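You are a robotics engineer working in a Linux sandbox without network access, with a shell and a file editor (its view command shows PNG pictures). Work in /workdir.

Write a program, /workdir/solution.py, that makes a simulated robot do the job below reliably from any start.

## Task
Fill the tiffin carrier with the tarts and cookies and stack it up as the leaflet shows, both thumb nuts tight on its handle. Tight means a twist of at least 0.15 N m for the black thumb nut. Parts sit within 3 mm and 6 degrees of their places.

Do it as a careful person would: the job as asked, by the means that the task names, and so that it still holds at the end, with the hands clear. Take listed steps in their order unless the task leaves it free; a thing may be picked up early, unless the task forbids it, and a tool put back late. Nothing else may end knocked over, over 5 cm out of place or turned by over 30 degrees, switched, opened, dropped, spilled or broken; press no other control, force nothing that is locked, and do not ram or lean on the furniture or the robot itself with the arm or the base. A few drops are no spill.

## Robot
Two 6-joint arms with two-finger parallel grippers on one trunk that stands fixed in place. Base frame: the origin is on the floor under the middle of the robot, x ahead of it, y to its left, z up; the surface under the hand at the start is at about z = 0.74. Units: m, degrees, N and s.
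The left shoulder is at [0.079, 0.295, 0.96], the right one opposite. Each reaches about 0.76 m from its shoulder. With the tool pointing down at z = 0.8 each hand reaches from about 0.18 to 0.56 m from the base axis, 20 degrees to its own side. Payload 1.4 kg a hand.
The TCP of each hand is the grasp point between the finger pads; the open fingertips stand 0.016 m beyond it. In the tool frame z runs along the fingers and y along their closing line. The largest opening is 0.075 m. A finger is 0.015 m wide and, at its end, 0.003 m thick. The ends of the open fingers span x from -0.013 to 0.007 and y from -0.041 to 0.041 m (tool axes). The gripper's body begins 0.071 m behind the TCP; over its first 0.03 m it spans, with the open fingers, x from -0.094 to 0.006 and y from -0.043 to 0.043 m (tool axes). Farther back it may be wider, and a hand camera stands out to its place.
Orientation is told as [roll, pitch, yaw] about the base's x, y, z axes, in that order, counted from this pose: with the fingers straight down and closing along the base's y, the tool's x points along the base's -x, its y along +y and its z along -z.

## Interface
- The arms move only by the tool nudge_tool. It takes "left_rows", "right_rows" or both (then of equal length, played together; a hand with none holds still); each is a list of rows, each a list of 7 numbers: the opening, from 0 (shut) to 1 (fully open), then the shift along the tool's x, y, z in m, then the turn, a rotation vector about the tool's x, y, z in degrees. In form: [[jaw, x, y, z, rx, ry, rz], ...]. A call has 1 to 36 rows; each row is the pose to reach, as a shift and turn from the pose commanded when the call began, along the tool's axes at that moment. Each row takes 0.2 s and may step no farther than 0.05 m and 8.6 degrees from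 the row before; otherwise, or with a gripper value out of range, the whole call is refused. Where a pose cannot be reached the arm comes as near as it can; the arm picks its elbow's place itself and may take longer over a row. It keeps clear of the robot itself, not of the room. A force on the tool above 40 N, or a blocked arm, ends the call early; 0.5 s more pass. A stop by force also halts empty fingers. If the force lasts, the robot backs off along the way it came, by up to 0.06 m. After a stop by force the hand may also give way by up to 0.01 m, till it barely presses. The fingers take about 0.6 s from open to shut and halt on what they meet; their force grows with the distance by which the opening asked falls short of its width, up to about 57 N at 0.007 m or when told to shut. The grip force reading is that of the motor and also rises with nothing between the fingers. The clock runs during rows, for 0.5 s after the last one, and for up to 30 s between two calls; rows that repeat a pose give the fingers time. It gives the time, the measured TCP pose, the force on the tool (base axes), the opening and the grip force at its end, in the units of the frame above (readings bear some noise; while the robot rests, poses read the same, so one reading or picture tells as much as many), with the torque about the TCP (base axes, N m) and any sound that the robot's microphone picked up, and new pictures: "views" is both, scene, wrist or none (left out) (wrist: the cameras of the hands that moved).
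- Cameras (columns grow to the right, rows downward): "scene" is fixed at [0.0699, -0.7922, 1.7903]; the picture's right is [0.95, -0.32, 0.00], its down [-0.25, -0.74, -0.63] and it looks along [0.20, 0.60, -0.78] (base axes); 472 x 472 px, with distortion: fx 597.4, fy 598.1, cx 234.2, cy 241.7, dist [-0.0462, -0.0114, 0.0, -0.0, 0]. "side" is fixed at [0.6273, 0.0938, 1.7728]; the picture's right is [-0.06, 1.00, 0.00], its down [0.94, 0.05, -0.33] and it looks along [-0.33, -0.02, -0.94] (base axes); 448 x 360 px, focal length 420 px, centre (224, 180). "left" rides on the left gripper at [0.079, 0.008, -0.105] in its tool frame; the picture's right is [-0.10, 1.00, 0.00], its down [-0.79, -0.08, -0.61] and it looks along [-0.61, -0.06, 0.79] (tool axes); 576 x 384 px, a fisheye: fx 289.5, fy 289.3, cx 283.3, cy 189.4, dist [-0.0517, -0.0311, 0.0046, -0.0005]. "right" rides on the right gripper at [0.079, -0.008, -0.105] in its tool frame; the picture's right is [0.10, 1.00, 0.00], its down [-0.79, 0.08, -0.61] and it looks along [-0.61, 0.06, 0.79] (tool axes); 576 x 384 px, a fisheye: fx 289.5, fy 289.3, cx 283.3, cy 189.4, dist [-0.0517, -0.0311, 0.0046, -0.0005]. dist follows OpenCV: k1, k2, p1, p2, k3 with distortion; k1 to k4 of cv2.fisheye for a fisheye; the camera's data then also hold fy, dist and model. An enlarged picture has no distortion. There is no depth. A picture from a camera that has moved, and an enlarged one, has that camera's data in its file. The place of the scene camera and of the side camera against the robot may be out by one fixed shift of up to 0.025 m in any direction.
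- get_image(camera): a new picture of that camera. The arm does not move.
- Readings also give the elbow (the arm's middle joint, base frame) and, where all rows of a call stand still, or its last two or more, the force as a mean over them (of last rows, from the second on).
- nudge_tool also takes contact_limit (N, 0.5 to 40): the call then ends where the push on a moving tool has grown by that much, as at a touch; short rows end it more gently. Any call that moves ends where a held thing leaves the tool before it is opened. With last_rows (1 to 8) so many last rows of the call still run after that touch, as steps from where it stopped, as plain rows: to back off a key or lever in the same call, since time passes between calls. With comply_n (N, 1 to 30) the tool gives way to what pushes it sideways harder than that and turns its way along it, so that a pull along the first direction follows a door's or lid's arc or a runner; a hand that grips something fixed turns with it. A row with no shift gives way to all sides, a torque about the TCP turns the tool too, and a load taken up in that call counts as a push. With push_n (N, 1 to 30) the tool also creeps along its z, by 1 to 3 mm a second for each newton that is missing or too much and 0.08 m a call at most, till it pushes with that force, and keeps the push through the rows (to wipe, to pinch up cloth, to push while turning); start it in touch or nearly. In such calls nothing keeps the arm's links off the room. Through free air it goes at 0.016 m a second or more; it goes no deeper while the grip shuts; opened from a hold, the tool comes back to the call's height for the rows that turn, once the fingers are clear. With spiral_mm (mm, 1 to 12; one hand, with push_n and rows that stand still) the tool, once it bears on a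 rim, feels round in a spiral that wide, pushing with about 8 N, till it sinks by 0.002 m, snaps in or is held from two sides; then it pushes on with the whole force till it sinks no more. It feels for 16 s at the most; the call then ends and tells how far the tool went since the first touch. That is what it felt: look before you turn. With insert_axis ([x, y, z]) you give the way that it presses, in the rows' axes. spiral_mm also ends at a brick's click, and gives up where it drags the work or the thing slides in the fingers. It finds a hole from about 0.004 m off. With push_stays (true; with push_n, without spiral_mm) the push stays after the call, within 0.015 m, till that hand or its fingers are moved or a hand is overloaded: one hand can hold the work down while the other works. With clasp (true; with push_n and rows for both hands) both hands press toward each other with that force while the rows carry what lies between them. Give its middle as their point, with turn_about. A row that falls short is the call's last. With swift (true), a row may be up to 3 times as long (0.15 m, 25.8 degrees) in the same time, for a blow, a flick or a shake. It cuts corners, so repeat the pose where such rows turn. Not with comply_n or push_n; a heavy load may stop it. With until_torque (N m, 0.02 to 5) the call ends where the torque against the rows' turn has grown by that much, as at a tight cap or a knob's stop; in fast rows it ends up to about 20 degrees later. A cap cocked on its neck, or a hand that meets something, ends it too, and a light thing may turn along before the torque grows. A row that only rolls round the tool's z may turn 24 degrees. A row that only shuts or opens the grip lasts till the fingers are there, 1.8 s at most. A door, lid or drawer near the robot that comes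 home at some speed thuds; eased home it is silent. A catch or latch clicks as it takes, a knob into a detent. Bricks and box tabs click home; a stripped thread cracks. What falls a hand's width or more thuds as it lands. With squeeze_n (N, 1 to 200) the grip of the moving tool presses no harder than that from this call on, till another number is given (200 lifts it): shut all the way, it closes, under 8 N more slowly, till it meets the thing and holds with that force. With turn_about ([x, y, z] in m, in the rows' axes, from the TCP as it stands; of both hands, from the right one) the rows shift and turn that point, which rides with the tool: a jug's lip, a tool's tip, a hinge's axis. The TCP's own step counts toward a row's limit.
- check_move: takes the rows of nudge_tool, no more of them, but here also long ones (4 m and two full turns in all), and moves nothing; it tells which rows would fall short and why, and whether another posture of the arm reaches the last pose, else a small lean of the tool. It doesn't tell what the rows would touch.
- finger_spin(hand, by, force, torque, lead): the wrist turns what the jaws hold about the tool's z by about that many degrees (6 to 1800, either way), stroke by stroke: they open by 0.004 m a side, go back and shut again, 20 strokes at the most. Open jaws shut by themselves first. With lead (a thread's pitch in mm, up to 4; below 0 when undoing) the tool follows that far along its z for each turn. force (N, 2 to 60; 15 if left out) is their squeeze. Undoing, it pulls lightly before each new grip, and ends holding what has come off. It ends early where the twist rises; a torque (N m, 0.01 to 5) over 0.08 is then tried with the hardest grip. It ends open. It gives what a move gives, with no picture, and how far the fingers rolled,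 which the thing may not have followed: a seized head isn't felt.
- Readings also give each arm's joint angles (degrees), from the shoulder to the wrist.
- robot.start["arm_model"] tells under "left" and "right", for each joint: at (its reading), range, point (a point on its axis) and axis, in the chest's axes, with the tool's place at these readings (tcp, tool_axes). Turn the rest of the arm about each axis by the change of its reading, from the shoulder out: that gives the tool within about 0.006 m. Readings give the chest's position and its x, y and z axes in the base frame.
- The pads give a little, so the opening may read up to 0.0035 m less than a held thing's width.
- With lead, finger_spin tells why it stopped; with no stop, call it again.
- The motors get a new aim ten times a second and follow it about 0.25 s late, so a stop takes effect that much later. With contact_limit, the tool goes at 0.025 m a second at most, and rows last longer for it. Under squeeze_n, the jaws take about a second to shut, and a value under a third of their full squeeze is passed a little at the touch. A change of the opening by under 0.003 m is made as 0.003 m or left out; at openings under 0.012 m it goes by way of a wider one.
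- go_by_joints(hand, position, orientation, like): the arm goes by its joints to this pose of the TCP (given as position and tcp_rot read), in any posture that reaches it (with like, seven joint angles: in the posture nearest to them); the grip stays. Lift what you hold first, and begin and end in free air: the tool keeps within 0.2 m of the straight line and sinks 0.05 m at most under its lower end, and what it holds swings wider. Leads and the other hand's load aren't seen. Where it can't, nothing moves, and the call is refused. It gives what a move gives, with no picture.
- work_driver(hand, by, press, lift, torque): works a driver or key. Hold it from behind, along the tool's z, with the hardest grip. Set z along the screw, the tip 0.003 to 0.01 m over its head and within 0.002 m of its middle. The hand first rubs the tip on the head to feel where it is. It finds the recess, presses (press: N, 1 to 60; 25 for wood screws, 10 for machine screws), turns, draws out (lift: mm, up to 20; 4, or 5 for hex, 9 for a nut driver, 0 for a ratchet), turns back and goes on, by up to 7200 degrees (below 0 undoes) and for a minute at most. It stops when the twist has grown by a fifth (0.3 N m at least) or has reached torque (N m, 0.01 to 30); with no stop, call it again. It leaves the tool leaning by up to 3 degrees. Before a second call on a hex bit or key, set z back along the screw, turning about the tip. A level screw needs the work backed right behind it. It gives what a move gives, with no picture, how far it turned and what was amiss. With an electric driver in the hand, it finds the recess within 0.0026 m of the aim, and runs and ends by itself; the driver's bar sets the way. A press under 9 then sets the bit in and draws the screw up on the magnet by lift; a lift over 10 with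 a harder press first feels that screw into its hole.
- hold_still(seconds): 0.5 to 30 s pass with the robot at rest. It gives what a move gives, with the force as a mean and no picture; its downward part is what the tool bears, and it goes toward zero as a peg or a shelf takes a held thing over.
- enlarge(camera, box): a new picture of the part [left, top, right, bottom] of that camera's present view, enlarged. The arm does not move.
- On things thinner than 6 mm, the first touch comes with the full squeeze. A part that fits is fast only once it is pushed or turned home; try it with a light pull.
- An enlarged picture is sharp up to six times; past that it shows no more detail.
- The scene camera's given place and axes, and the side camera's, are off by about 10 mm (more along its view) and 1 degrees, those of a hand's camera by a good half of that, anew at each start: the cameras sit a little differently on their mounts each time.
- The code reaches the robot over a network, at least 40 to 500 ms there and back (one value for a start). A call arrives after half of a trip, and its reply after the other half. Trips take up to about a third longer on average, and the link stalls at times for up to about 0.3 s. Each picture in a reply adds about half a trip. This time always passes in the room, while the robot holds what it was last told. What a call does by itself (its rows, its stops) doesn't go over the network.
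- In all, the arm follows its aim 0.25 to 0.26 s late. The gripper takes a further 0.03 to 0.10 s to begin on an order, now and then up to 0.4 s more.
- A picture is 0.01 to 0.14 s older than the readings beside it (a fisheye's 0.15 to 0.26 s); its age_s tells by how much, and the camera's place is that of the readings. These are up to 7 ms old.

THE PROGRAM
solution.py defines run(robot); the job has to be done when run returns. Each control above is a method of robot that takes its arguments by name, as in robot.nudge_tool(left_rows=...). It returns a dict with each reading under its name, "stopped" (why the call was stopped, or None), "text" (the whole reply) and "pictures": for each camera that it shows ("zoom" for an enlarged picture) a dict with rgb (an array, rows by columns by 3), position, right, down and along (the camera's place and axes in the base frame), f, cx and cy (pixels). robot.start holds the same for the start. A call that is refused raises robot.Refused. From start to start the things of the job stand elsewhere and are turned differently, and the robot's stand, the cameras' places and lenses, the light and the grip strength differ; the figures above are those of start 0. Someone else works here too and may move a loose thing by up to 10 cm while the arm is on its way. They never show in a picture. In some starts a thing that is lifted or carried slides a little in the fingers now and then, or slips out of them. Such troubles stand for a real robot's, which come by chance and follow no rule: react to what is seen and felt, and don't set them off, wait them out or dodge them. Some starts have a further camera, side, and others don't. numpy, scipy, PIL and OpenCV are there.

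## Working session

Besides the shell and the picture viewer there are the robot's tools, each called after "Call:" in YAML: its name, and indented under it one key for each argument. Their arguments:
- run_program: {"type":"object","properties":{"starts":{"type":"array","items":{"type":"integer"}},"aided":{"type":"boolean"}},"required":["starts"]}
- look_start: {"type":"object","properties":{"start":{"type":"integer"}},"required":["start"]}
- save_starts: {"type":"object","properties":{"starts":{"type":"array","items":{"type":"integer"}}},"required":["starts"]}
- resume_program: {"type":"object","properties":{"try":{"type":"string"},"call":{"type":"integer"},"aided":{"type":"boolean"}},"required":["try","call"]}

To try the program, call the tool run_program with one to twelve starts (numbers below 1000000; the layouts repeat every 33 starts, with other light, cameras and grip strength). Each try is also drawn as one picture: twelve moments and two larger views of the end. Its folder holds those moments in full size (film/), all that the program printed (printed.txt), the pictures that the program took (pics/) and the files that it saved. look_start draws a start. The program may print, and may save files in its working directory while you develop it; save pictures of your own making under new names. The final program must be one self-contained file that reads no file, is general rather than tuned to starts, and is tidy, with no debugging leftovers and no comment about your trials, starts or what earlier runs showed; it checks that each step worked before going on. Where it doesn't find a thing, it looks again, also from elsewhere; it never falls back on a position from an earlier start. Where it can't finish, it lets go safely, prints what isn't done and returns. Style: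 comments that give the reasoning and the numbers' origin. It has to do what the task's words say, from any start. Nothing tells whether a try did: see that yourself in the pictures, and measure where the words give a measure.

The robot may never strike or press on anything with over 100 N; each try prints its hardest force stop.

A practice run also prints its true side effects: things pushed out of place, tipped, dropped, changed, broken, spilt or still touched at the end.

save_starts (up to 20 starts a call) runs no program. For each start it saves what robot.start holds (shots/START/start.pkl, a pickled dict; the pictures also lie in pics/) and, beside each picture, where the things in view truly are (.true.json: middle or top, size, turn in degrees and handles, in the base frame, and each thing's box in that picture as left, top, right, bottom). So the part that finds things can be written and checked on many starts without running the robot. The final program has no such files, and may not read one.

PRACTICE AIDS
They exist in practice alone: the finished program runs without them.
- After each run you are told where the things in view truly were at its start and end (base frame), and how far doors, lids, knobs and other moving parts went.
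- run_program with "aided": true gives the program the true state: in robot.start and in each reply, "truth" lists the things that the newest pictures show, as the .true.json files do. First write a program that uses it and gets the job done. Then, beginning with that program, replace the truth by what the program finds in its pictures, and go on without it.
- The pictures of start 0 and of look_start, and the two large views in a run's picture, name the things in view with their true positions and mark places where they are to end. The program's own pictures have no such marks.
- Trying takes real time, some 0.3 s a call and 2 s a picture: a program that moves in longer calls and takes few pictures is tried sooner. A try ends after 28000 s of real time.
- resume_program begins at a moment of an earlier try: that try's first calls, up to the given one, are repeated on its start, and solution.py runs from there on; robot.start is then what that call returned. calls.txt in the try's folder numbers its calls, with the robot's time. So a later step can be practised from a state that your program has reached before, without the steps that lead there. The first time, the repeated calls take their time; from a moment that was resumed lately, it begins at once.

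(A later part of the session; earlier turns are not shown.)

```bash
cd /workdir; cat src/f_find.py
```

```text
# ---------------------------------------------------------------------------------------------
# Finding the parts. Nearly all of them are upright drums, so each picture is laid on a grid over
# the table and searched for their outlines: the far half of the top rim and the near half of the foot.
# ---------------------------------------------------------------------------------------------
CELL = 2 * MM
GRID_X, GRID_Y = np.arange(0.10, 0.86, CELL), np.arange(-0.56, 0.66, CELL)  # a little more than the hands reach
GROUND = grid(GRID_X, GRID_Y).reshape(len(GRID_X), len(GRID_Y), 2)
# Radius, and the heights of the foot and of the rim (mm). A pastry may stand on the table or on the board.
DRUMS = {"tier": [(55, 30, 30)], "disc": [(56, 2, 6)], "small": [(14, 2, 14), (14, 10, 22), (11.6, 6, 16)],
         "eye": [(9, 2, 6)]}


def ground(height):
    return np.dstack([GROUND, np.full(GROUND.shape[:2], TABLE + height)])


def cell_of(points):
    cells = np.round((np.asarray(points)[..., :2] - GROUND[0, 0]) / CELL).astype(int)
    return tuple(np.moveaxis(np.clip(cells, 0, np.array(GROUND.shape[:2]) - 1), -1, 0))


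def sees_well(view, points):
    """Shown, and from no more than 55 degrees off the vertical."""
    return view.shows(points) & (unit(view.eye - points)[..., 2] > 0.57)


# Log colour as redness, blueness (both against green) and brightness.
TINT = np.array([[1, 0, 1 / 3], [-1, -1, 1 / 3], [0, 1, 1 / 3]], np.float32)

# The parts' tints against the table, as measured in the hands' pictures.
TINTS = {"green": (-0.21, -0.18, -0.3), "yellow": (0.11, -0.39, -0.2), "pink": (0.28, 0.04, -0.1), "lid": (-0.28, 0.33, -0.1),
         "pineapple": (0.28, -0.66, -0.3), "chocolate": (0.18, -0.09, -0.7), "cashew": (0.33, -0.42, -0.3), "nut": (0.01, 0.01, -0.9)}
TIERS, PASTRIES = ("green", "yellow", "pink"), ("pineapple", "chocolate", "cashew")


def find_table_tint(arm, views):
    """Colours are judged against the bare table, which fills most of the middle of the room's picture."""
    points = ground(0)[::5, ::5].reshape(-1, 3)
    points = points[(abs(points[:, :2] - [0.5, 0.05]) < [0.2, 0.3]).all(1)]
    tints = np.concatenate([v.sample(v.log, v.project(points))[sees_well(v, points)] for v in views if v.arm is arm]) @ TINT
    usual = norm(tints[:, :2] - np.median(tints[:, :2], 0)) < 0.1
    arm.table_tint = np.median(tints[usual], 0)


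def tint_at(view, points):
    return view.sample(view.log, view.project(points)) @ TINT - view.arm.table_tint


def tint_of(views, points):
    """The middling tint of these points in the views that show them, or None."""
    tints = np.concatenate([tint_at(v, points)[sees_well(v, points)] for v in views])
    return np.median(tints, 0) if len(tints) >= len(points) / 3 else None


def ring(xy, radius, height, count=24):
    a = np.arange(count) * 2 * np.pi / count
    return np.c_[xy[0] + radius * np.cos(a), xy[1] + radius * np.sin(a), np.full(count, TABLE + height)]


def ground_edges(view, height):
    """For 8 directions across an edge, how clearly each cell lies on one at this height; and where that is seen."""
    points = ground(height)
    pixels, seen = view.project(points), sees_well(view, points)
    per_x, per_y = (d[seen] for d in np.gradient(pixels, axis=(0, 1)))
    column, row = np.round(pixels[seen]).astype(int).T
    maps, edges = view.edge_map(1.0), np.zeros((8, *seen.shape), np.uint8)
    for k in range(8):
        tangent = per_y * math.cos(k * np.pi / 8) - per_x * math.sin(k * np.pi / 8)
        edges[k][seen] = maps[np.round(np.arctan2(tangent[:, 0], -tangent[:, 1]) * 8 / np.pi).astype(int) % 8, row, column]
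    return edges, seen


def drum_scores(view, families):
    """For each family of drums and each cell: how much of such an outline shows there, and how much could."""
    levels = {z: ground_edges(view, z * MM) for z in {z for drums in families.values() for drum in drums for z in drum[1:]}}
    scores = {}
    for family, drums in families.items():
        found = []
        for radius, foot, rim in drums:
            count = 16 if radius < 20 else 48
            total, seen = np.zeros((2, *GROUND.shape[:2]), np.uint16)
            for a in np.arange(count) * 2 * np.pi / count:
                out = np.array([math.cos(a), math.sin(a)])
                far, k = (GRID_X[:, None] - view.eye[0]) * out[0] > (view.eye[1] - GRID_Y) * out[1], round(a * 8 / np.pi) % 8
                slide = tuple(np.round(-out * radius * MM / CELL).astype(int))
                total += np.where(far, np.roll(levels[rim][0][k], slide, (0, 1)), np.roll(levels[foot][0][k], slide, (0, 1)))
                seen += np.roll(levels[rim][1], slide, (0, 1))
            found.append(total / np.float32(255 * count))
        scores[family] = np.max(found, 0), seen / np.float32(count)
    return scores


def joint_scores(views, families):
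    sums = dict.fromkeys(families, 0)
    for view in views:
        for family, (total, seen) in drum_scores(view, families).items():
            sums[family] += np.array([total * seen, seen ** 2])
    return {family: shown / (showable + 0.2) for family, (shown, showable) in sums.items()}


def peaks(score, apart, least):
    """The places and heights of a map's summits, the highest first."""
    score, found = score.copy(), []
    while score.max() > least and len(found) < 60:
        i, j = np.unravel_index(score.argmax(), score.shape)
        found.append((GROUND[i, j], score[i, j]))
        cv2.circle(score, (int(j), int(i)), round(apart / CELL), 0, -1)
    return found


def coloured_parts(views, scores, least):
    """Where the tiers and the lid are: for each, the best outline of its size that has its hue all round."""
    found = {}
    for family, names, radius, height in (("tier", TIERS, 54.5, 22), ("disc", ["lid"], 42, 4)):
        for xy, _ in peaks(scores[family], 60 * MM, least):
            points = ring(xy, radius * MM, height * MM)
            tints = np.concatenate([tint_at(v, points)[sees_well(v, points), :2] for v in views])
            for name in names:
                alike = (unit(tints) @ unit(np.array(TINTS[name][:2])) > 0.95) & (norm(tints) > 0.1)
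                if alike.sum() > 0.5 * max(len(tints), len(points)):
                    found.setdefault(name, xy)
    return found


# How far the joints' readings (degrees) and the tool's place are off as a rule; the wrist is the worst.
ERROR_SPREAD = np.array([1.0, 1.0, 1.0, 3.5, 2.5, 2.5, 4 * MM, 4 * MM, 4 * MM])


def camera_motion(view):
    """How the camera moves (six numbers) with each of its arm's nine errors, these in units of their spread."""
    arm, errors, columns = view.arm, view.arm.errors, []
    for change in np.diag(ERROR_SPREAD) / 100:
        arm.set_errors(errors + change)
        columns.append(gap(view.T, arm.pose_at(view.angles) @ arm.mount) * 100)
    arm.set_errors(errors)
    return np.array(columns).T


def set_errors(arms, views, errors):
    for arm, own in zip(arms, errors.reshape(-1, 9)):
        arm.set_errors(own * ERROR_SPREAD)
    for view in views:
        view.T = view.arm.pose_at(view.angles) @ view.arm.mount


def landmarks(view):
    """Rows of pixel, height and kind for the drums that this one view shows beyond doubt."""
    scores = {family: total / np.maximum(seen, 0.85) for family, (total, seen) in drum_scores(view, DRUMS).items()}
    rows = []
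    for name, xy in coloured_parts([view], scores, 0.42).items():
        rows.append((*xy, TABLE + (4 if name == "lid" else 30) * MM, 1 + list(TINTS).index(name)))
        scores["small"][norm(GROUND - xy) < 85 * MM] = 0
    rows += [(*xy, TABLE + 11 * MM, 0) for xy, _ in peaks(scores["small"], 24 * MM, 0.6)]
    rows = np.array(rows).reshape(-1, 4)
    return np.c_[view.project(rows[:, :3]), rows[:, 2:]]


def align_views(arms, views):
    """Find the arms' errors as those with which all views put the landmarks in the same places."""
    for arm in arms:
        find_table_tint(arm, views)
    marks = [landmarks(view) for view in views]
    owner = np.concatenate([np.full(len(m), k) for k, m in enumerate(marks)])
    kind = np.concatenate(marks)[:, 3]
    pairs = (owner[:, None] != owner) & (kind[:, None] == kind)
    side = np.array([arms.index(views[k].arm) for k in owner])

    def places():
        points, motions = [], []
        for view, m in zip(views, marks):
            P, way, motion = view.on_level(m[:, :2], m[:, 2:3]), view.rays(m[:, :2]), camera_motion(view).T
            d = motion[:, :3] + np.cross(np.radians(motion[:, 3:]), (P - view.eye)[:, None])
            d = d[..., :2] - d[..., 2:] * (way[:, :2] / way[:, 2:])[:, None]  # back along the ray to its level
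            points.append(P[:, :2])
            motions.append(np.kron(np.eye(2)[arms.index(view.arm)], d.transpose(0, 2, 1)))
        return np.concatenate(points), np.concatenate(motions)

    def anneal(P, J, base, errors, allowed, widths):
        """Near landmarks are taken for the same one, ever more strictly, and drawn together."""
        for width in widths:
            now = P + J @ (errors - base)
            near = np.exp(-0.5 * (norm(now[:, None] - now) / width) ** 2) * allowed
            i, j = np.nonzero(near > 0.02)
            weight = np.sqrt(near[i, j] / (near.sum(1)[i] + 1))[:, None] / (0.5 * width + MM)
            A, b = ((J[i] - J[j]) * weight[..., None]).reshape(-1, 18), ((now[j] - now[i]) * weight).ravel()
            errors = errors + np.linalg.solve(A.T @ A + np.eye(18), A.T @ b - errors)
        return near.sum() - errors @ errors / 2, errors

    errors, (P, J) = np.zeros(18), places()
    for k in range(2):
        starts = [errors + np.kron(np.eye(2)[k], [0, 0, 0, a, b, 0, 0, 0, 0]) for a in span(1.5, 0.75) for b in span(1.5, 1.5)]
        own = pairs & (side[:, None] == k) & (side == k)
        errors[9 * k:9 * k + 9] = max((anneal(P, J, 0, e, own, np.geomspace(18, 5, 10) * MM) for e in starts),
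                                      key=lambda found: found[0])[1][9 * k:9 * k + 9]
    for widths in (np.geomspace(14, 5, 10), np.full(5, 4.0)):
        set_errors(arms, views, errors)
        errors = anneal(*places(), errors, errors, pairs, widths * MM)[1]
    set_errors(arms, views, errors)


def adjust(arms, views, things):
    """Refine the arms' errors and the things' places together, on all the edges in all the views."""
    rest = 18 + 6 * len(things)
    outlines = [(n, k, outline) for n, thing in enumerate(things) for view, outline in thing.outlines(good_views(thing, views))
                for k in [views.index(view)]]
    # Tall parts stand level on the table. A pastry may be on the board or lean on it. Each view has a little play of its own.
    loose = [[50 * MM, 50 * MM, *((5 * MM, 5, 5) if t.kind == "pastry" else (0.1 * MM, 0.05, 0.05)), 20] for t in things]
    spread = np.r_[np.ones(18), np.ravel(loose), np.tile([0.7 * MM] * 3 + [0.15] * 3, len(views))]
    x = np.zeros(len(spread))
    x[:18] = np.concatenate([arm.errors / ERROR_SPREAD for arm in arms])
    first = [thing.T for thing in things]
    for reach in (4, 4, 3, 3, 2.5, 2, 2, 1.5):
        H, g = np.diag(1 / spread ** 2), -x / spread ** 2
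        motions = [camera_motion(view) for view in views]
        for n, k, outline in outlines:
            thing, view = things[n], views[k]
            A, b, _ = edge_equations(view, thing.T, outline, pos(thing.T), reach * MM)
            lever = np.cross(np.eye(3), pos(thing.T) - view.eye).T * math.radians(1)
            own = -np.c_[A[:, :3], A[:, 3:] + A[:, :3] @ lever]  # the camera's move is the thing's, reversed
            A = np.c_[own @ motions[k], A, own]
            columns = np.r_[9 * arms.index(view.arm) + np.arange(9), 18 + 6 * n + np.arange(6), rest + 6 * k + np.arange(6)]
            H[np.ix_(columns, columns)] += A.T @ A / 4
            g[columns] += A.T @ b / 4
        x += np.linalg.solve(H, g)
        set_errors(arms, views, x[:18])
        for view, d in zip(views, x[rest:].reshape(-1, 6)):
            view.T = nudged(view.T, d)
        for thing, T, d in zip(things, first, x[18:rest].reshape(-1, 6)):
            thing.T = nudged(T, d)


def good_views(thing, views, most=14):
    corners = thing.corners()
    shown = [(sees_well(v, corners).mean() / norm(v.eye - thing.middle), v) for v in views if sees_well(v, corners).mean() > 0.4]
    return [v for _, v in sorted(shown, key=lambda s: -s[0])[:most]]


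def standing(name, kind, xy, views, yaws=range(0, 180, 15), shape=None, reach=4 * MM):
    """The part that stands on the table near xy, turned the way that suits its edges best, and its score."""
    steps = grid(span(reach, 2 * MM), span(reach, 2 * MM), [0], [0], [0], span(7.5, 2.5))
    best = Thing(name, kind, flat([*xy, TABLE]), shape), 0.0
    for yaw in yaws:
        thing = Thing(name, kind, flat([*xy, TABLE], yaw), shape)
        for d, score in search(thing.T, thing.outlines(good_views(thing, views, 4)), pos(thing.T), steps, 1.2 * MM, keep=1):
            if score > best[1]:
                best = thing.at(nudged(thing.T, d)), score
    return best


def share(views, height, test):
    """For each cell, the share of the views in which its tint at this height passes the test."""
    points = ground(height)
    seen = np.array([sees_well(v, points) for v in views])
    return (np.array([test(tint_at(v, points)) for v in views]) & seen).sum(0) / np.maximum(seen.sum(0), 1).astype(np.float32)


def disc(radius):
    return cv2.getStructuringElement(cv2.MORPH_ELLIPSE, (2 * round(radius / CELL) + 1,) * 2)


def is_grey(tint):
    """The bare table, in light or shade, and steel."""
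    return (norm(tint[..., :2]) < 0.09) & (tint[..., 2] > -0.55)


def is_wood(tint):
    return (tint[..., 0] > 0.12) & (tint[..., 1] < -0.6 * tint[..., 0]) & (tint[..., 1] > -2 * tint[..., 0])


def find_handles(views, eye_scores, free):
    """The handle has two eyes 132 mm apart and, between them and 50 mm up, a grip of brown wood."""
    brown = share(views, 50 * MM, lambda tint: tint[..., 0] > 0.1)
    brown = cv2.blur(cv2.morphologyEx(brown, cv2.MORPH_TOPHAT, disc(20 * MM)), (5, 5))  # wide stretches of wood drop out
    eye_scores = cv2.dilate(eye_scores, disc(CELL))
    yaws = np.arange(0, 180, 3)
    slides = np.round(np.c_[np.cos(np.radians(yaws)), np.sin(np.radians(yaws))] * ROD_X / CELL).astype(int)
    best, yaw_at = np.zeros((2, *brown.shape))
    for yaw, d in zip(yaws, slides):
        both = np.roll(eye_scores, d, (0, 1)) * np.roll(eye_scores, -d, (0, 1))
        best, yaw_at = np.maximum(best, both), np.where(both > best, yaw, yaw_at)
    return [standing("handle", "handle", xy, views, [yaw_at[cell_of(xy)]])
            for xy, _ in peaks(np.sqrt(best) * brown * free, 20 * MM, 0.1)[:12]]


def top_tint(views, xy):
    return tint_of(views, np.r_[ring(xy, 9 * MM, 14 * MM), ring(xy, 4 * MM, 14 * MM, 8)])


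def footprint(things, grow):
    mask = np.zeros(GROUND.shape[:2], np.uint8)
    for thing in things:
        cv2.fillConvexPoly(mask, cv2.convexHull(np.stack(cell_of(thing.balls())[::-1], -1).astype(np.int32)), 1)
    return cv2.dilate(mask, disc(grow)) > 0


def find_things(views, wanted, known=()):
    """The parts that these aligned views show on the table: the wanted large ones, and all small ones."""
    scores = joint_scores(views, DRUMS)
    for family in scores:
        scores[family][footprint(known, 3 * MM)] = 0
    things = [standing(name, "lid" if name == "lid" else "tier", xy, views)[0]
              for name, xy in coloured_parts(views, scores, 0.3).items() if name in wanted]
    # The true base and handle score about 0.48, their best look-alikes about 0.3.
    if "base" in wanted:
        steel = cv2.blur(share(views, BASE_HEIGHT, is_grey), (30, 30)) > 0.8
        places = peaks(scores["disc"] * steel * ~footprint(things, 0), 50 * MM, 0.2)[:6]
        things += best_of([standing("base", "base", xy, views) for xy, _ in places], 0.36)
    if "handle" in wanted:
        things += best_of(find_handles(views, scores["eye"], ~footprint([*things, *known], 0)), 0.36)
    # A small part stands by itself on the table or the board, unlike a print on a carton or a label.
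    floor = share(views, 0, lambda tint: is_grey(tint) | is_wood(tint))
    solid = np.concatenate([t.balls() for t in (*things, *known)] + [np.zeros((1, 4))])
    reached = np.min([norm(GROUND - view.arm.kin.waist[:2]) for view in views], 0) < 0.76
    for xy, score in peaks(scores["small"] * reached, 22 * MM, 0.48):
        tint = top_tint(views, xy)
        around = ring(xy, 26 * MM, 0)
        around = around[around[:, 0] >= min(BEAM_FACE + 0.02, xy[0])]  # the table ends about under the beam
        alone = floor[cell_of(around)].mean() > 0.5 and (norm(solid[:, :2] - xy) - solid[:, 3]).min() > 8 * MM
        if tint is not None and alone and not is_grey(tint):
            misfit, name = min((norm((tint - TINTS[n]) * [1, 1, 0.25]), n) for n in (*PASTRIES, "nut"))
            things.append(Thing(name, "nut" if name == "nut" else "pastry", flat([*xy, TABLE + (0 if name == "nut" else 3 * MM)])))
            things[-1].doubt = misfit + max(0.65 - score, 0)
    return things


def find_again(carrier, top, views):
    """The carrier, stacked up to top, at its last place or as far from it as a person would move it."""
    near = norm(GROUND - pos(carrier.T)[:2]) < 0.15
    score = joint_scores(views, {"carrier": [(56, 2, round(top / MM))]})["carrier"] * near
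    places = [pos(carrier.T)[:2]] + [xy for xy, _ in peaks(score, 30 * MM, 0.2)[:3]]
    return best_of([standing("base", "base", xy, views, shape=carrier.shape) for xy in places], 0.3)


def best_of(scored, least):
    return [thing for thing, score in sorted(scored, key=lambda s: -s[1])[:1] if score > least]


def columns(mask, height, ball):
    """Balls over the top and the sides of a prism with this footprint."""
    step = round(1.5 * ball / CELL)
    inner = cv2.erode(mask.astype(np.uint8), disc(ball))
    side = GROUND[(inner > cv2.erode(inner, disc(CELL)))][::2]
    rows = [np.c_[xy, np.full((len(xy), 2), [TABLE + z, ball])]
            for xy, z in [(GROUND[::step, ::step][inner[::step, ::step] > 0], height - ball)]
            + [(side, z) for z in np.arange(height - ball, 0, -1.5 * ball)]]
    return np.concatenate(rows)


def find_clutter(views, things):
    """Balls that fill the board and whatever else stands about, and the cells where the table is bare."""
    own = footprint(things, 12 * MM)
    wood = cv2.morphologyEx((share(views, BOARD_HEIGHT, is_wood) > 0.5).astype(np.uint8), cv2.MORPH_OPEN, disc(25 * MM))
    pieces, labels = cv2.connectedComponents(wood)
    board = np.zeros_like(wood)
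    for label in range(1, pieces):
        cells = np.argwhere(labels == label)
        if norm(GROUND[tuple(cells.T)].mean(0) - np.mean([pos(t.T)[:2] for t in things if t.kind == "pastry"], 0)) < 0.2:
            cv2.fillConvexPoly(board, cv2.boxPoints(cv2.minAreaRect(cells[:, ::-1].astype(np.float32))).round().astype(np.int32), 1)
    open_table = ~footprint(things, 30 * MM) & (GROUND[..., 0] > 0.27)  # nearer, the views may show the robot's dark stand

    def dark(tint):
        mask = (tint[..., 2] < -0.55) & (tint[..., 0] < 0.03) & open_table
        return cv2.morphologyEx(mask.astype(np.uint8), cv2.MORPH_CLOSE, disc(45 * MM)) > 0

    # The only tall thing among the parts is the dark printer. Its edges, where they are found, bound it better than its colour.
    tall = cv2.morphologyEx(((share(views, 40 * MM, dark) > 0.7) & ~own).astype(np.uint8), cv2.MORPH_OPEN, disc(25 * MM)) > 0
    dim = share(views, 60 * MM, lambda tint: (tint[..., 2] < -0.3) & (tint[..., 0] < 0.05)) * (GROUND[..., 0] > 0.27)
    places = [xy for xy, _ in peaks(cv2.blur(dim, (55, 55)), 0.07, 0.2)[:4]]
    printer = best_of([standing("printer", "printer", xy, views, [0], reach=40 * MM) for xy in places], 0.42)
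    if printer:
        tall = tall & ~footprint(printer, 40 * MM) | footprint(printer, 2 * MM)
    else:
        tall = (cv2.dilate(tall.astype(np.uint8), disc(40 * MM)) > 0) & ~own
    # Between the parts' own places there is surely table, and neither its edge nor the leaflet.
    between = np.zeros_like(wood)
    cv2.fillConvexPoly(between, cv2.convexHull(np.argwhere(own)[:, ::-1].astype(np.int32)), 1)
    bare = (between > 0) & (board == 0) & (cv2.dilate(tall.astype(np.uint8), disc(20 * MM)) == 0)
    return np.r_[columns(board, BOARD_HEIGHT, 4 * MM), columns(tall, 72 * MM, 6 * MM)], board > 0, bare


def resting(thing, floor):
    """The thing, let down or raised till it touches this floor."""
    balls = thing.balls()
    return thing.at(raised(thing.T, floor - (balls[:, 2] - balls[:, 3]).min()))


# Bands round a small part (their radii and heights, and the surface's normal there, outward and upward)
# and each kind's hue on them: its underside, its wall, the rim of its top and the middle of its top.
BANDS = (np.arange(2, 10.1, 2), 0, 0, -1), (13.9, np.arange(2, 12.1, 2), 1, -0.14), (11, 19, 0.4, 1), (1.5, 20.3, 0, 1)
HUES = {"pineapple": ((0.15, -0.9), (0.15, -0.9), (0.24, -0.64), (0.55, -0.81)), "chocolate": ((0.27, -0.11),) * 4,
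        "cashew": ((0.85, -0.03), (0.85, -0.03), (0.36, -0.49), (0.36, -0.49)), "nut": ((0.0, 0.0),) * 4}
OUTWARD = np.array([turn(z=yaw)[:3, 0] for yaw in np.arange(32) * 360 / 32])


def band_points(thing, view, radii, heights, outward, upward):
    """A band's points (along it by across it), and which of them face the camera."""
    points = (np.reshape(radii, (-1, 1)) * OUTWARD[:, None] + np.reshape(heights, (-1, 1)) * UP) * MM
    points = apply(thing.T, points * thing.shape.high / SHAPES["pastry"].high)
    normals = unit(outward * OUTWARD + upward * UP) @ thing.T[:3, :3].T
    return points, view.shows(points) & (dot(normals[:, None], unit(view.eye - points)) > 0.3)


def icing_misfit(thing, view):
    """A chocolate tart is one brown all over, but for a thin white ring of 9.5 mm radius on its top."""
    def on_white_line(points):
        steps = 1.5 * MM * OUTWARD[::4] @ view.T[:3, :3].T
        around = tint_at(view, points[..., None, :] + steps)[..., 2]
        return tint_at(view, points)[..., 2] - np.maximum(around[..., :4], around[..., 4:]).min(-1) > 0.3

    points, facing = band_points(thing, view, np.arange(7, 12, 0.5), 19.8, 0.2, 1)
    missing = (facing.all(1) & ~on_white_line(points).any(1)).sum() / max(facing.all(1).sum(), 12)
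    bare = np.concatenate([points[facing] for points, facing in (band_points(thing, view, *band) for band in BANDS[:2])])
    return min(missing + (on_white_line(bare).sum() / 10 if len(bare) else 0), 1)


def likeness(thing, view):
    """How unlike its best name the thing's colours are (0 is a match, 0.5 another colour), and that name."""
    misfits = {name: [] for name in HUES if (name == "nut") == (thing.kind == "nut")}
    for k, band in enumerate(BANDS):
        points, facing = band_points(thing, view, *band)
        if facing.mean() > 0.1:
            hues = tint_at(view, points[facing])[:, :2]
            hue = np.median(hues, 0)
            mottle = 2 * norm(hues - hue).mean() if k == 0 else 0  # unlike any top, an underside is plain
            for name in misfits:
                misfits[name].append(norm(hue - HUES[name][k]) / (norm(HUES[name][k]) + 0.3) + mottle)
    misfit, name = min((np.mean(found or 1.0), name) for name, found in misfits.items())
    return misfit + (0.4 * icing_misfit(thing, view) if name == "chocolate" else 0), name


def examine(thing, view, others=()):
    """How a small part near thing's place lies: upright, leaning, on its side or upside down.

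    Gives the part as seen, a score (0.6 for a true part, under 0.3 for anything else) and its lead over any other way up.
    """
    tries, middle = [], thing.middle
    steps = steps_around(view, middle, 15 * MM, 5 * MM, 1.25 * MM)
    for tilt, ways in ((0, 1), (26, 8), (82, 16), (155, 6), (180, 1)):
        for yaw in np.arange(ways) * 360 / ways:
            guess = thing.at(flat(middle, yaw) @ turn(y=tilt) @ shift(*-thing.shape.middle))
            for d, score in search(guess.T, guess.outlines([view], others), middle, steps, 0.7 * MM, keep=1):
                guess = guess.at(nudged(guess.T, d))
                tries.append((score + (tilt in (0, 180)) - 0.3 * likeness(guess, view)[0], guess))
    fits = []
    for _, guess in sorted(tries, key=lambda t: -t[0])[:9]:
        guess.T, support = fit(guess, [view], [4 * MM] * 3 + [8] * 3, others)
        misfit, guess.name = likeness(guess, view)
        fits.append((support - 0.6 * misfit, guess))
    score, best = max(fits, key=lambda f: f[0])
    return best, score, score - max([s for s, other in fits if other.T[:3, 2] @ best.T[:3, 2] < 0.8], default=0.0)
```

```bash
cd /workdir; cat src/i_hand.py src/j_job.py
```

```text
# ---------------------------------------------------------------------------------------------
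# Picking up and setting down, each step checked by eye.
# ---------------------------------------------------------------------------------------------
SEEN = 0.35  # true fits have edges under 0.5 to 0.9 of their outline, false ones under less than 0.3


def refit(thing, view, spread, steps, others=()):
    """Fit the thing to the view (spread in mm and degrees); it stays as it was if the view doesn't bear it out."""
    T, support = fit(thing, [view], np.multiply(spread, [MM, MM, MM, 1, 1, 1]), others, steps)
    if support > SEEN:
        thing.T = T
    return support > SEEN


def squashed(arm):
    """The pastry in the hand: it is as narrow as the opening along the closing line, and else keeps its shape."""
    pastry, way = arm.load, arm.held[1, :3]
    squash = np.eye(4)
    squash[:3, :3] -= max(1 - arm.width / arm.grasp.width, 0) * np.outer(way, way)
    squash[:2] *= 0.992 if pastry.name == "pineapple" else 1  # as measured, this kind is a little narrower
    return Thing(pastry.name, pastry.kind, pastry.T, Shape(Placed(pastry.shape.solids[0], squash)))


class Handler(Planner):
    def refit_standing(self, thing, view, others=None):
        """Refit a part that stands where it was last seen; from another posture it seems up to 8 mm off, in height too."""
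        others = others or self.neighbours(thing, view)
        if not thing.small:
            thing.T = levelled(thing.T) if lean(thing.T) < 4 else thing.T
            return any(refit(thing, view, [k * 5, k * 5, k * 4, 0.7, 0.7, 3], steps_around(view, thing.middle, k * 9 * MM, k * 9 * MM, MM, 4.5), others)
                       for k in (1, 2))
        steps = steps_around(view, thing.middle, 12 * MM, 6 * MM, MM)
        if lean(thing.T) > 9:
            return refit(thing, view, [4, 4, 4, 3, 3, 3], steps, others)
        thing.T = levelled(thing.T)
        if self.in_carrier(thing):  # there the carrier, in the same picture, tells the floor's height
            thing.T[2, 3] = self.floor_under(thing)
            return refit(thing, view, [5, 5, 0.3, 0.5, 0.5, 0.5], grid(span(9 * MM, MM), span(9 * MM, MM), [0], [0], [0], [0]), others)
        return refit(thing, view, [4, 4, 4, 1, 1, 1], steps, others)

    def look_at_carrier(self, arm, thing):
        """A view of a thing with the carrier's parts at about its height; the carrier is refitted to it."""
        points = self.carrier.balls()[:, :3]
        below = np.maximum(thing.middle[2] - points[:, 2], points[:, 2] - thing.middle[2] + 0.01)
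        view = arm.look(np.r_[thing.corners(8 * MM), points[below < max(below.min() + 0.02, 0.045)]])
        before, inside = self.carrier.T, [t for t in self.loose if t is not arm.load and self.in_carrier(t)]
        if not self.refit_standing(self.carrier, view):
            raise Lost("the carrier is not at its place")
        for part in inside:
            part.T = self.carrier.T @ inv(before) @ part.T
        return view

    def look_at_part(self, arm, thing):
        """Refit a standing part to a new picture, and tell whether it is there."""
        inside = thing.small and self.in_carrier(thing)
        return self.refit_standing(thing, self.look_at_carrier(arm, thing) if inside else arm.look(thing.corners(10 * MM)))

    def inspect(self, arm, thing):
        """Find out what a small part is and how it lies, if need be from further sides; forget it if there is none."""
        found, viewpoints = [], self.viewpoints(thing.middle)
        while arm:
            view = arm.look(thing.corners(14 * MM))
            found.append(examine(thing, view, self.neighbours(thing, view)))
            seen, score, lead = max(found, key=lambda f: f[1] + min(f[2], 0.15))
            if score > 0.5 and lead > 0.08 or len(found) == (3 if score > 0.25 else 2):
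                break
            last = arm.T[:3, 1]
            arm, pose = next((found for found in viewpoints if found[1][:3, 1] @ last < 0.8), (None, None))
            if arm:
                self.go(arm, pose, OPEN)
        if score > 0.3:
            thing.name, thing.T, thing.examined, thing.doubt = seen.name, seen.T, True, 0.0
            return
        self.loose.remove(thing)
        self.mirages.append(thing.middle[:2])
        if thing.doubt < SURE:
            raise Lost("the %s is not at its place" % thing.name)

    def pick(self, thing, move):
        """Take the thing up. Gives False, with nothing touched, if a look calls for a new plan."""
        arm, grasp = move.arm, move.grasp
        thing.T = move.start
        self.go(arm, lifted(thing.T @ grasp.T, HOVER), self.opening_for(thing, grasp))
        if not thing.examined:
            self.inspect(arm, thing)
            return False
        for height in (CLOSE, 0.0):
            if not self.look_at_part(arm, thing):
                arm.follow([lifted(arm.T, HOVER - CLOSE)])
                if not thing.small:
                    self.loose = [t for t in self.loose if t is not thing]
                    raise Lost("the %s is not at its place" % thing.name)
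                thing.examined = False
                return False
            goal = lifted(thing.T @ grasp.T, height)
            if not arm.follow([goal], pace=0.01, rest=0, shake=True):
                raise Failed("the hand met something over the %s" % thing.name)
            arm.settle(goal, within=2.5 * MM if height else 1.4 * MM)
        if thing.small:
            self.look_at_part(arm, thing)  # its size tells best how far off it is, and a grip spoils that
        arm.grasp, arm.origin = grasp, thing.T
        arm.grip(0, squeeze_n=SQUEEZE.get(thing.kind, 200))
        if not arm.holds():
            arm.grip(self.opening_for(thing, grasp))
            raise Failed("the fingers did not close on the %s" % thing.name)
        arm.load, arm.held = thing, inv(arm.T) @ thing.T
        arm.follow([lifted(arm.T, HOVER)], pace=0.012)
        self.check_load(arm, arm.look(thing.corners(10 * MM)))
        return True

    def check_load(self, arm, view):
        """See that the part is in the hand, and how; where something hides it, the fingers still feel it."""
        if not arm.holds():
            raise Lost("the %s is no longer in the hand" % arm.load.name)
        if not self.refit_load(arm, view, 6 * MM):
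            self.refit_load(arm, view, 12 * MM)

    def refit_load(self, arm, view, reach):
        """Find the part in the hand, where it may have slid by up to reach."""
        thing = arm.load
        seen = squashed(arm) if thing.kind == "pastry" else thing.at(thing.T)
        spin = {"pastry": 6, "nut": 0.5}.get(thing.kind, 3)
        steps = steps_around(view, thing.middle, reach, 6 * MM, MM, 0 if thing.small else 3)
        if not refit(seen, view, [3, 3, 3, spin, spin, spin], steps, self.neighbours(thing, view)):
            return False
        if thing.small:  # its tilt is seen too roughly to steer by
            seen.T = shift(*(seen.middle - thing.middle)) @ thing.T
        thing.T, arm.held = seen.T, inv(arm.T) @ seen.T
        return True

    def let_go(self, arm):
        """Open the fingers no wider than it takes, and rise."""
        arm.load = None
        arm.grip(arm.grasp.parting)
        if arm.width < arm.grasp.parting - 1.5 * MM:  # spread against a tier's walls, they would take it along
            arm.grip(min(arm.width, arm.grasp.parting - 3 * MM))
        arm.follow([lifted(arm.T, HOVER)], pace=0.01, rest=0, shake=True)

    def put_down(self, arm, place):
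        """Set the part in the hand on the table, having seen that the place is still bare."""
        thing = arm.load
        self.go(arm, raised(place, HOVER) @ inv(arm.held))
        view = arm.look(np.r_[thing.corners(8 * MM), thing.at(place).corners(15 * MM)])
        self.check_load(arm, view)
        points = ground(0)[footprint([thing.at(place)], 6 * MM) & self.bare]
        for other in self.things():
            points = points[~other.shape.hides(apply(inv(other.T), points), apply(inv(other.T), view.eye))]
        points = points[sees_well(view, points)]
        # A part that has come there would colour over 200 square mm.
        if len(points) and (norm(tint_at(view, points)[:, :2]) > 0.2).sum() * CELL ** 2 > 200 * MM ** 2:
            self.bare = self.bare & ~footprint([thing.at(place)], 0)
            raise Lost("something lies where the %s was to go" % thing.name)
        # The hand's height is known to some 5 mm here. A small part had better fall by that than be pressed by it.
        arm.follow([raised(place, 3 * MM * thing.small) @ inv(arm.held)], pace=0.008, rest=2)
        self.let_go(arm)
        thing.T, thing.examined = place, not thing.small

    def choose(self, name):
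        """The part of this name to be taken next, or else the small part most likely to have been misnamed."""
        named = [t for t in self.loose if t.name == name]
        if named:
            return min(named, key=lambda t: (not self.in_carrier(t), not t.examined, t.doubt))
        doubtful = [t for t in self.loose if not t.examined and t.doubt > SURE / 2 and name not in LARGE]
        if not doubtful:
            raise Lost("no %s is to be seen" % name)
        return max(doubtful, key=lambda t: t.doubt)

    def fetch(self, name, places, rise):
        """Take up a part of this name so that it can go to one of these places in the carrier; gives the arm and the place."""
        for _ in range(14):
            thing = self.choose(name)
            if self.in_carrier(thing):
                places = sorted(places, key=lambda place: norm(pos(self.carrier.T @ place) - pos(thing.T)))[:1]
            takes = self.takes(thing, thing.T)
            ends = np.concatenate([self.carrier.T @ place @ SYMMETRIES[thing.kind] for place in places])
            move = direct = self.best_move(thing, takes, ends, rise)
            if not thing.examined and takes:
                move = direct if direct.arm else takes[0]
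            elif direct.cost > 17 + 20 * self.in_carrier(thing):  # two easy moves and the trouble of the second cost about that much
                aside = self.move_aside(thing, takes, ends, rise)
                move = aside if aside.cost + 7 < direct.cost else direct
            if not move.arm:
                if thing.doubt < SURE:
                    raise Failed("no hand can bring the %s to its place" % name)
                self.loose.remove(thing)
                continue
            carrier = self.carrier.T
            if self.pick(thing, move):
                if move is direct:
                    return move.arm, inv(carrier) @ move.end
                self.put_down(move.arm, move.end)
        raise Failed("the %s could not be taken" % name)
# ---------------------------------------------------------------------------------------------
# The job.
# ---------------------------------------------------------------------------------------------
HOLES = {"tier": 21 * MM, "lid": 0.0, "handle": 0.0, "nut": 0.0}  # how high up on a part its holes begin
BERTH = 13 * MM  # a part is brought over the carrier so high above what it could strike
IN_PLACE = 2.2 * MM  # the task's 3 mm, less twice the error of a fit


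def stack_on(shape, kind, T):
    return Shape(*shape.solids, *[Placed(solid, T) for solid in SHAPES[kind].solids])


class Stacker(Handler):
    def __init__(self, robot):
        super().__init__(robot)
        self.filled = 0  # how many tiers have been seen to be rightly filled
        self.rounds = 0  # how often the open tier has been found wanting

    def look_at_work(self, arm):
        """Find the part in the hand and the carrier in one picture, so that the arm's errors cancel between them."""
        self.check_load(arm, self.look_at_carrier(arm, arm.load))

    def aim(self, arm, place, height=0.0):
        """The tool pose that brings the part in the hand height over its place in the carrier."""
        return self.carrier.T @ raised(place, height) @ inv(arm.held)

    def misses(self, thing, place):
        """By how much each of the part's holes is off its rod's tip, in the carrier's frame."""
        holes = np.array([[ROD_X * s, 0, HOLES[thing.kind]] for s in ((0,) if thing.small else SIDES)])
        return apply(inv(self.carrier.T) @ thing.T, holes) - np.c_[apply(place, holes)[:, :2], np.full(len(holes), ROD_TOP)]

    def hover(self, arm, place, height):
        """Bring the part in the hand straight over its place; the arm gets there up to 8 mm off, and its camera tells how."""
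        self.go(arm, self.aim(arm, place, height))
        self.look_at_work(arm)
        arm.settle(self.aim(arm, place, height), within=1.5 * MM, tries=2)

    def thread(self, arm, place):
        """Get the part's holes over the tips of the rods."""
        thing = arm.load
        tips = ROD_TOP - HOLES[thing.kind] - place[2, 3]
        self.hover(arm, place, ROD_TOP - place[2, 3] + BERTH)
        for attempt in range(8):
            arm.follow([self.aim(arm, place, tips + 3 * MM)], pace=0.008, rest=0, shake=True)
            for _ in range(3):
                arm.settle(self.aim(arm, place, tips + 3 * MM), within=0.6 * MM, tries=2)
                self.look_at_work(arm)
                if norm(self.misses(thing, place)[:, :2]).max() < 0.9 * MM:
                    break
            # Press 7 mm past the tips: friction swallows 2, and the rest would take 6 N. A circling that dies away finds a hole just missed.
            radius = 3 * MM if thing.small else min(attempt, 2) * MM
            start, d = arm.T, gap(thing.T, self.carrier.T @ raised(place, tips - 7 * MM))[:3]
            circles = radius * np.r_[0, 0, 0.6, np.linspace(1, 0.15, 16 if radius else 2), 0]
            arm.play_poses(start, [shift(*d * min(1, (k + 1) / 3)) @ shift(r * math.cos(1.1 * k), r * math.sin(1.1 * k)) @ start
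                                   for k, r in enumerate(circles)])
            self.look_at_work(arm)
            if self.misses(thing, place)[:, 2].max() < -2 * MM:
                # A part that is on the rods follows a little farther; one that only seemed so stays behind or slips aside.
                arm.press(4 * MM)
                d[2] -= 4 * MM
                self.look_at_work(arm)
                misses = self.misses(thing, place)
                if misses[:, 2].max() < -4.5 * MM and norm(misses[:, :2]).max() < 4 * MM:
                    return
            arm.press(d[2])
        raise Failed("the %s would not go onto the rods" % thing.name)

    def stack(self, name):
        """Put a tier, the lid or the handle on."""
        arm, place = self.fetch(name, [shift(z=LEVELS[name])], ROD_TOP - LEVELS[name] + BERTH)
        thing = arm.load
        self.thread(arm, place)
        for _ in range(4):
            arm.follow([self.aim(arm, place, 2 * MM)], pace=0.006, contact_limit=12)
            self.look_at_work(arm)
            if (inv(self.carrier.T) @ thing.T)[2, 3] < LEVELS[name] + 5 * MM:
                break
        arm.follow([self.aim(arm, place, -1.5 * MM)], pace=0.004)
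        self.let_go(arm)
        self.loose.remove(thing)
        self.check_stacked(arm, name)

    def check_stacked(self, arm, name):
        """See that this part lies in its place on the carrier, and count it as part of the carrier."""
        place = shift(z=LEVELS[name])
        thing = Thing(name, KINDS[name], self.carrier.T @ place)
        view = arm.look(np.r_[thing.corners(10 * MM), thing.at(self.carrier.T).corners()])
        whole = Thing("base", "base", self.carrier.T, stack_on(self.carrier.shape, thing.kind, place))
        refit(whole, view, [4, 4, 4, 0.7, 0.7, 2], steps_around(view, whole.middle, 5 * MM, 6 * MM, MM, 1.5))
        self.carrier.T, thing.T = whole.T, whole.T @ place
        refit(self.carrier, view, [1, 1, 2, 0.3, 0.3, 0.5], None, [thing])
        seen = refit(thing, view, [1, 1, 4, 2, 2, 1], grid([0], [0], span(12 * MM, MM), [0], [0], [0]), [self.carrier])
        d = gap(self.carrier.T @ place, thing.T)
        if not seen or norm(d[:3]) > 3 * MM or norm(d[3:]) > 3:
            raise Failed("the %s does not sit in its place" % thing.name)
        self.stacked.append(name)
        self.carrier.shape, self.filling = whole.shape, []

    def compartments(self):
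        return [raised(T, LEVELS[self.stacked[-1]]) for T in COMPARTMENTS]

    def put_in(self, name):
        """Put one pastry into the open tier."""
        free = [T for T in self.compartments() if all(norm(pos(T) - pos(other)) > 0.015 for other in self.filling)]
        height = TIER_HEIGHT - TIER_FLOOR + BERTH
        arm, place = self.fetch(name, free, height)
        thing = arm.load
        self.hover(arm, place, height)
        # It is let go just over the floor, since pressing it down would shift it in the light grip.
        arm.follow([self.aim(arm, place, 2.5 * MM)], pace=0.008, rest=0, shake=True)
        for _ in range(3):
            arm.settle(self.aim(arm, place, 2 * MM), within=0.6 * MM, tries=2)
            self.look_at_work(arm)
            if norm(gap(thing.T, self.carrier.T @ place)[:2]) < 0.8 * MM:
                break
        else:
            arm.settle(self.aim(arm, place, 2 * MM), within=0.6 * MM, tries=2)
        self.let_go(arm)
        thing.T = self.carrier.T @ place
        if self.look_at_part(arm, thing):
            self.filling.append(inv(self.carrier.T) @ thing.T)
            self.loose.remove(thing)
        else:
            self.review()

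    def review(self):
        """Look into the open tier from above. A pastry that is off its place counts as loose again."""
        places, found, name = self.compartments(), {}, PASTRIES[len(self.stacked) - 1]
        self.loose = [t for t in self.loose if not self.in_carrier(t)]
        tier = Thing("tier", "tier", raised(self.carrier.T, LEVELS[self.stacked[-1]]))
        for _, (arm, pose) in zip(range(3), self.viewpoints(tier.middle)):
            self.go(arm, pose, OPEN)
            self.look_at_carrier(arm, tier)
            for k, place in enumerate(places):
                upright = Thing(name, "pastry", self.carrier.T @ place)
                view = arm.look(upright.corners(12 * MM))
                seen, score, lead = examine(upright, view, [self.carrier])
                if lead < 0.1:  # from straight above, a chocolate tart looks much the same either way up
                    seen = upright
                if score > max(0.3, found.get(k, (0,))[0]) and self.refit_standing(seen, view, [self.carrier]):
                    found[k] = score, inv(self.carrier.T) @ seen.T
            if sum(score > 0.45 for score, _ in found.values()) >= max(len(self.filling), 1):
                break
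        # Each round of setting straight may disturb another pastry, so the bar comes down toward the task's own.
        allowed, self.filling = min(IN_PLACE + 0.25 * MM * self.rounds, 2.8 * MM), []
        for k, (_, T) in found.items():
            if lean(T) < 6 and norm(pos(T) - pos(places[k])) < allowed:
                self.filling.append(T)
            else:
                self.loose.append(Thing(name, "pastry", self.carrier.T @ T))
                self.loose[-1].examined = True
        self.filled = len(self.stacked) - (len(self.filling) < 4)

    def fill(self, name):
        """A piece of work on the open tier: the next pastry, or the check of all four."""
        if len(self.filling) < 4:
            return self.put_in(name)
        self.review()
        self.rounds = self.rounds + 1 if len(self.filling) < 4 else 0
        if self.rounds > 6:
            raise Failed("the %s pastries do not all sit in their places" % name)
```

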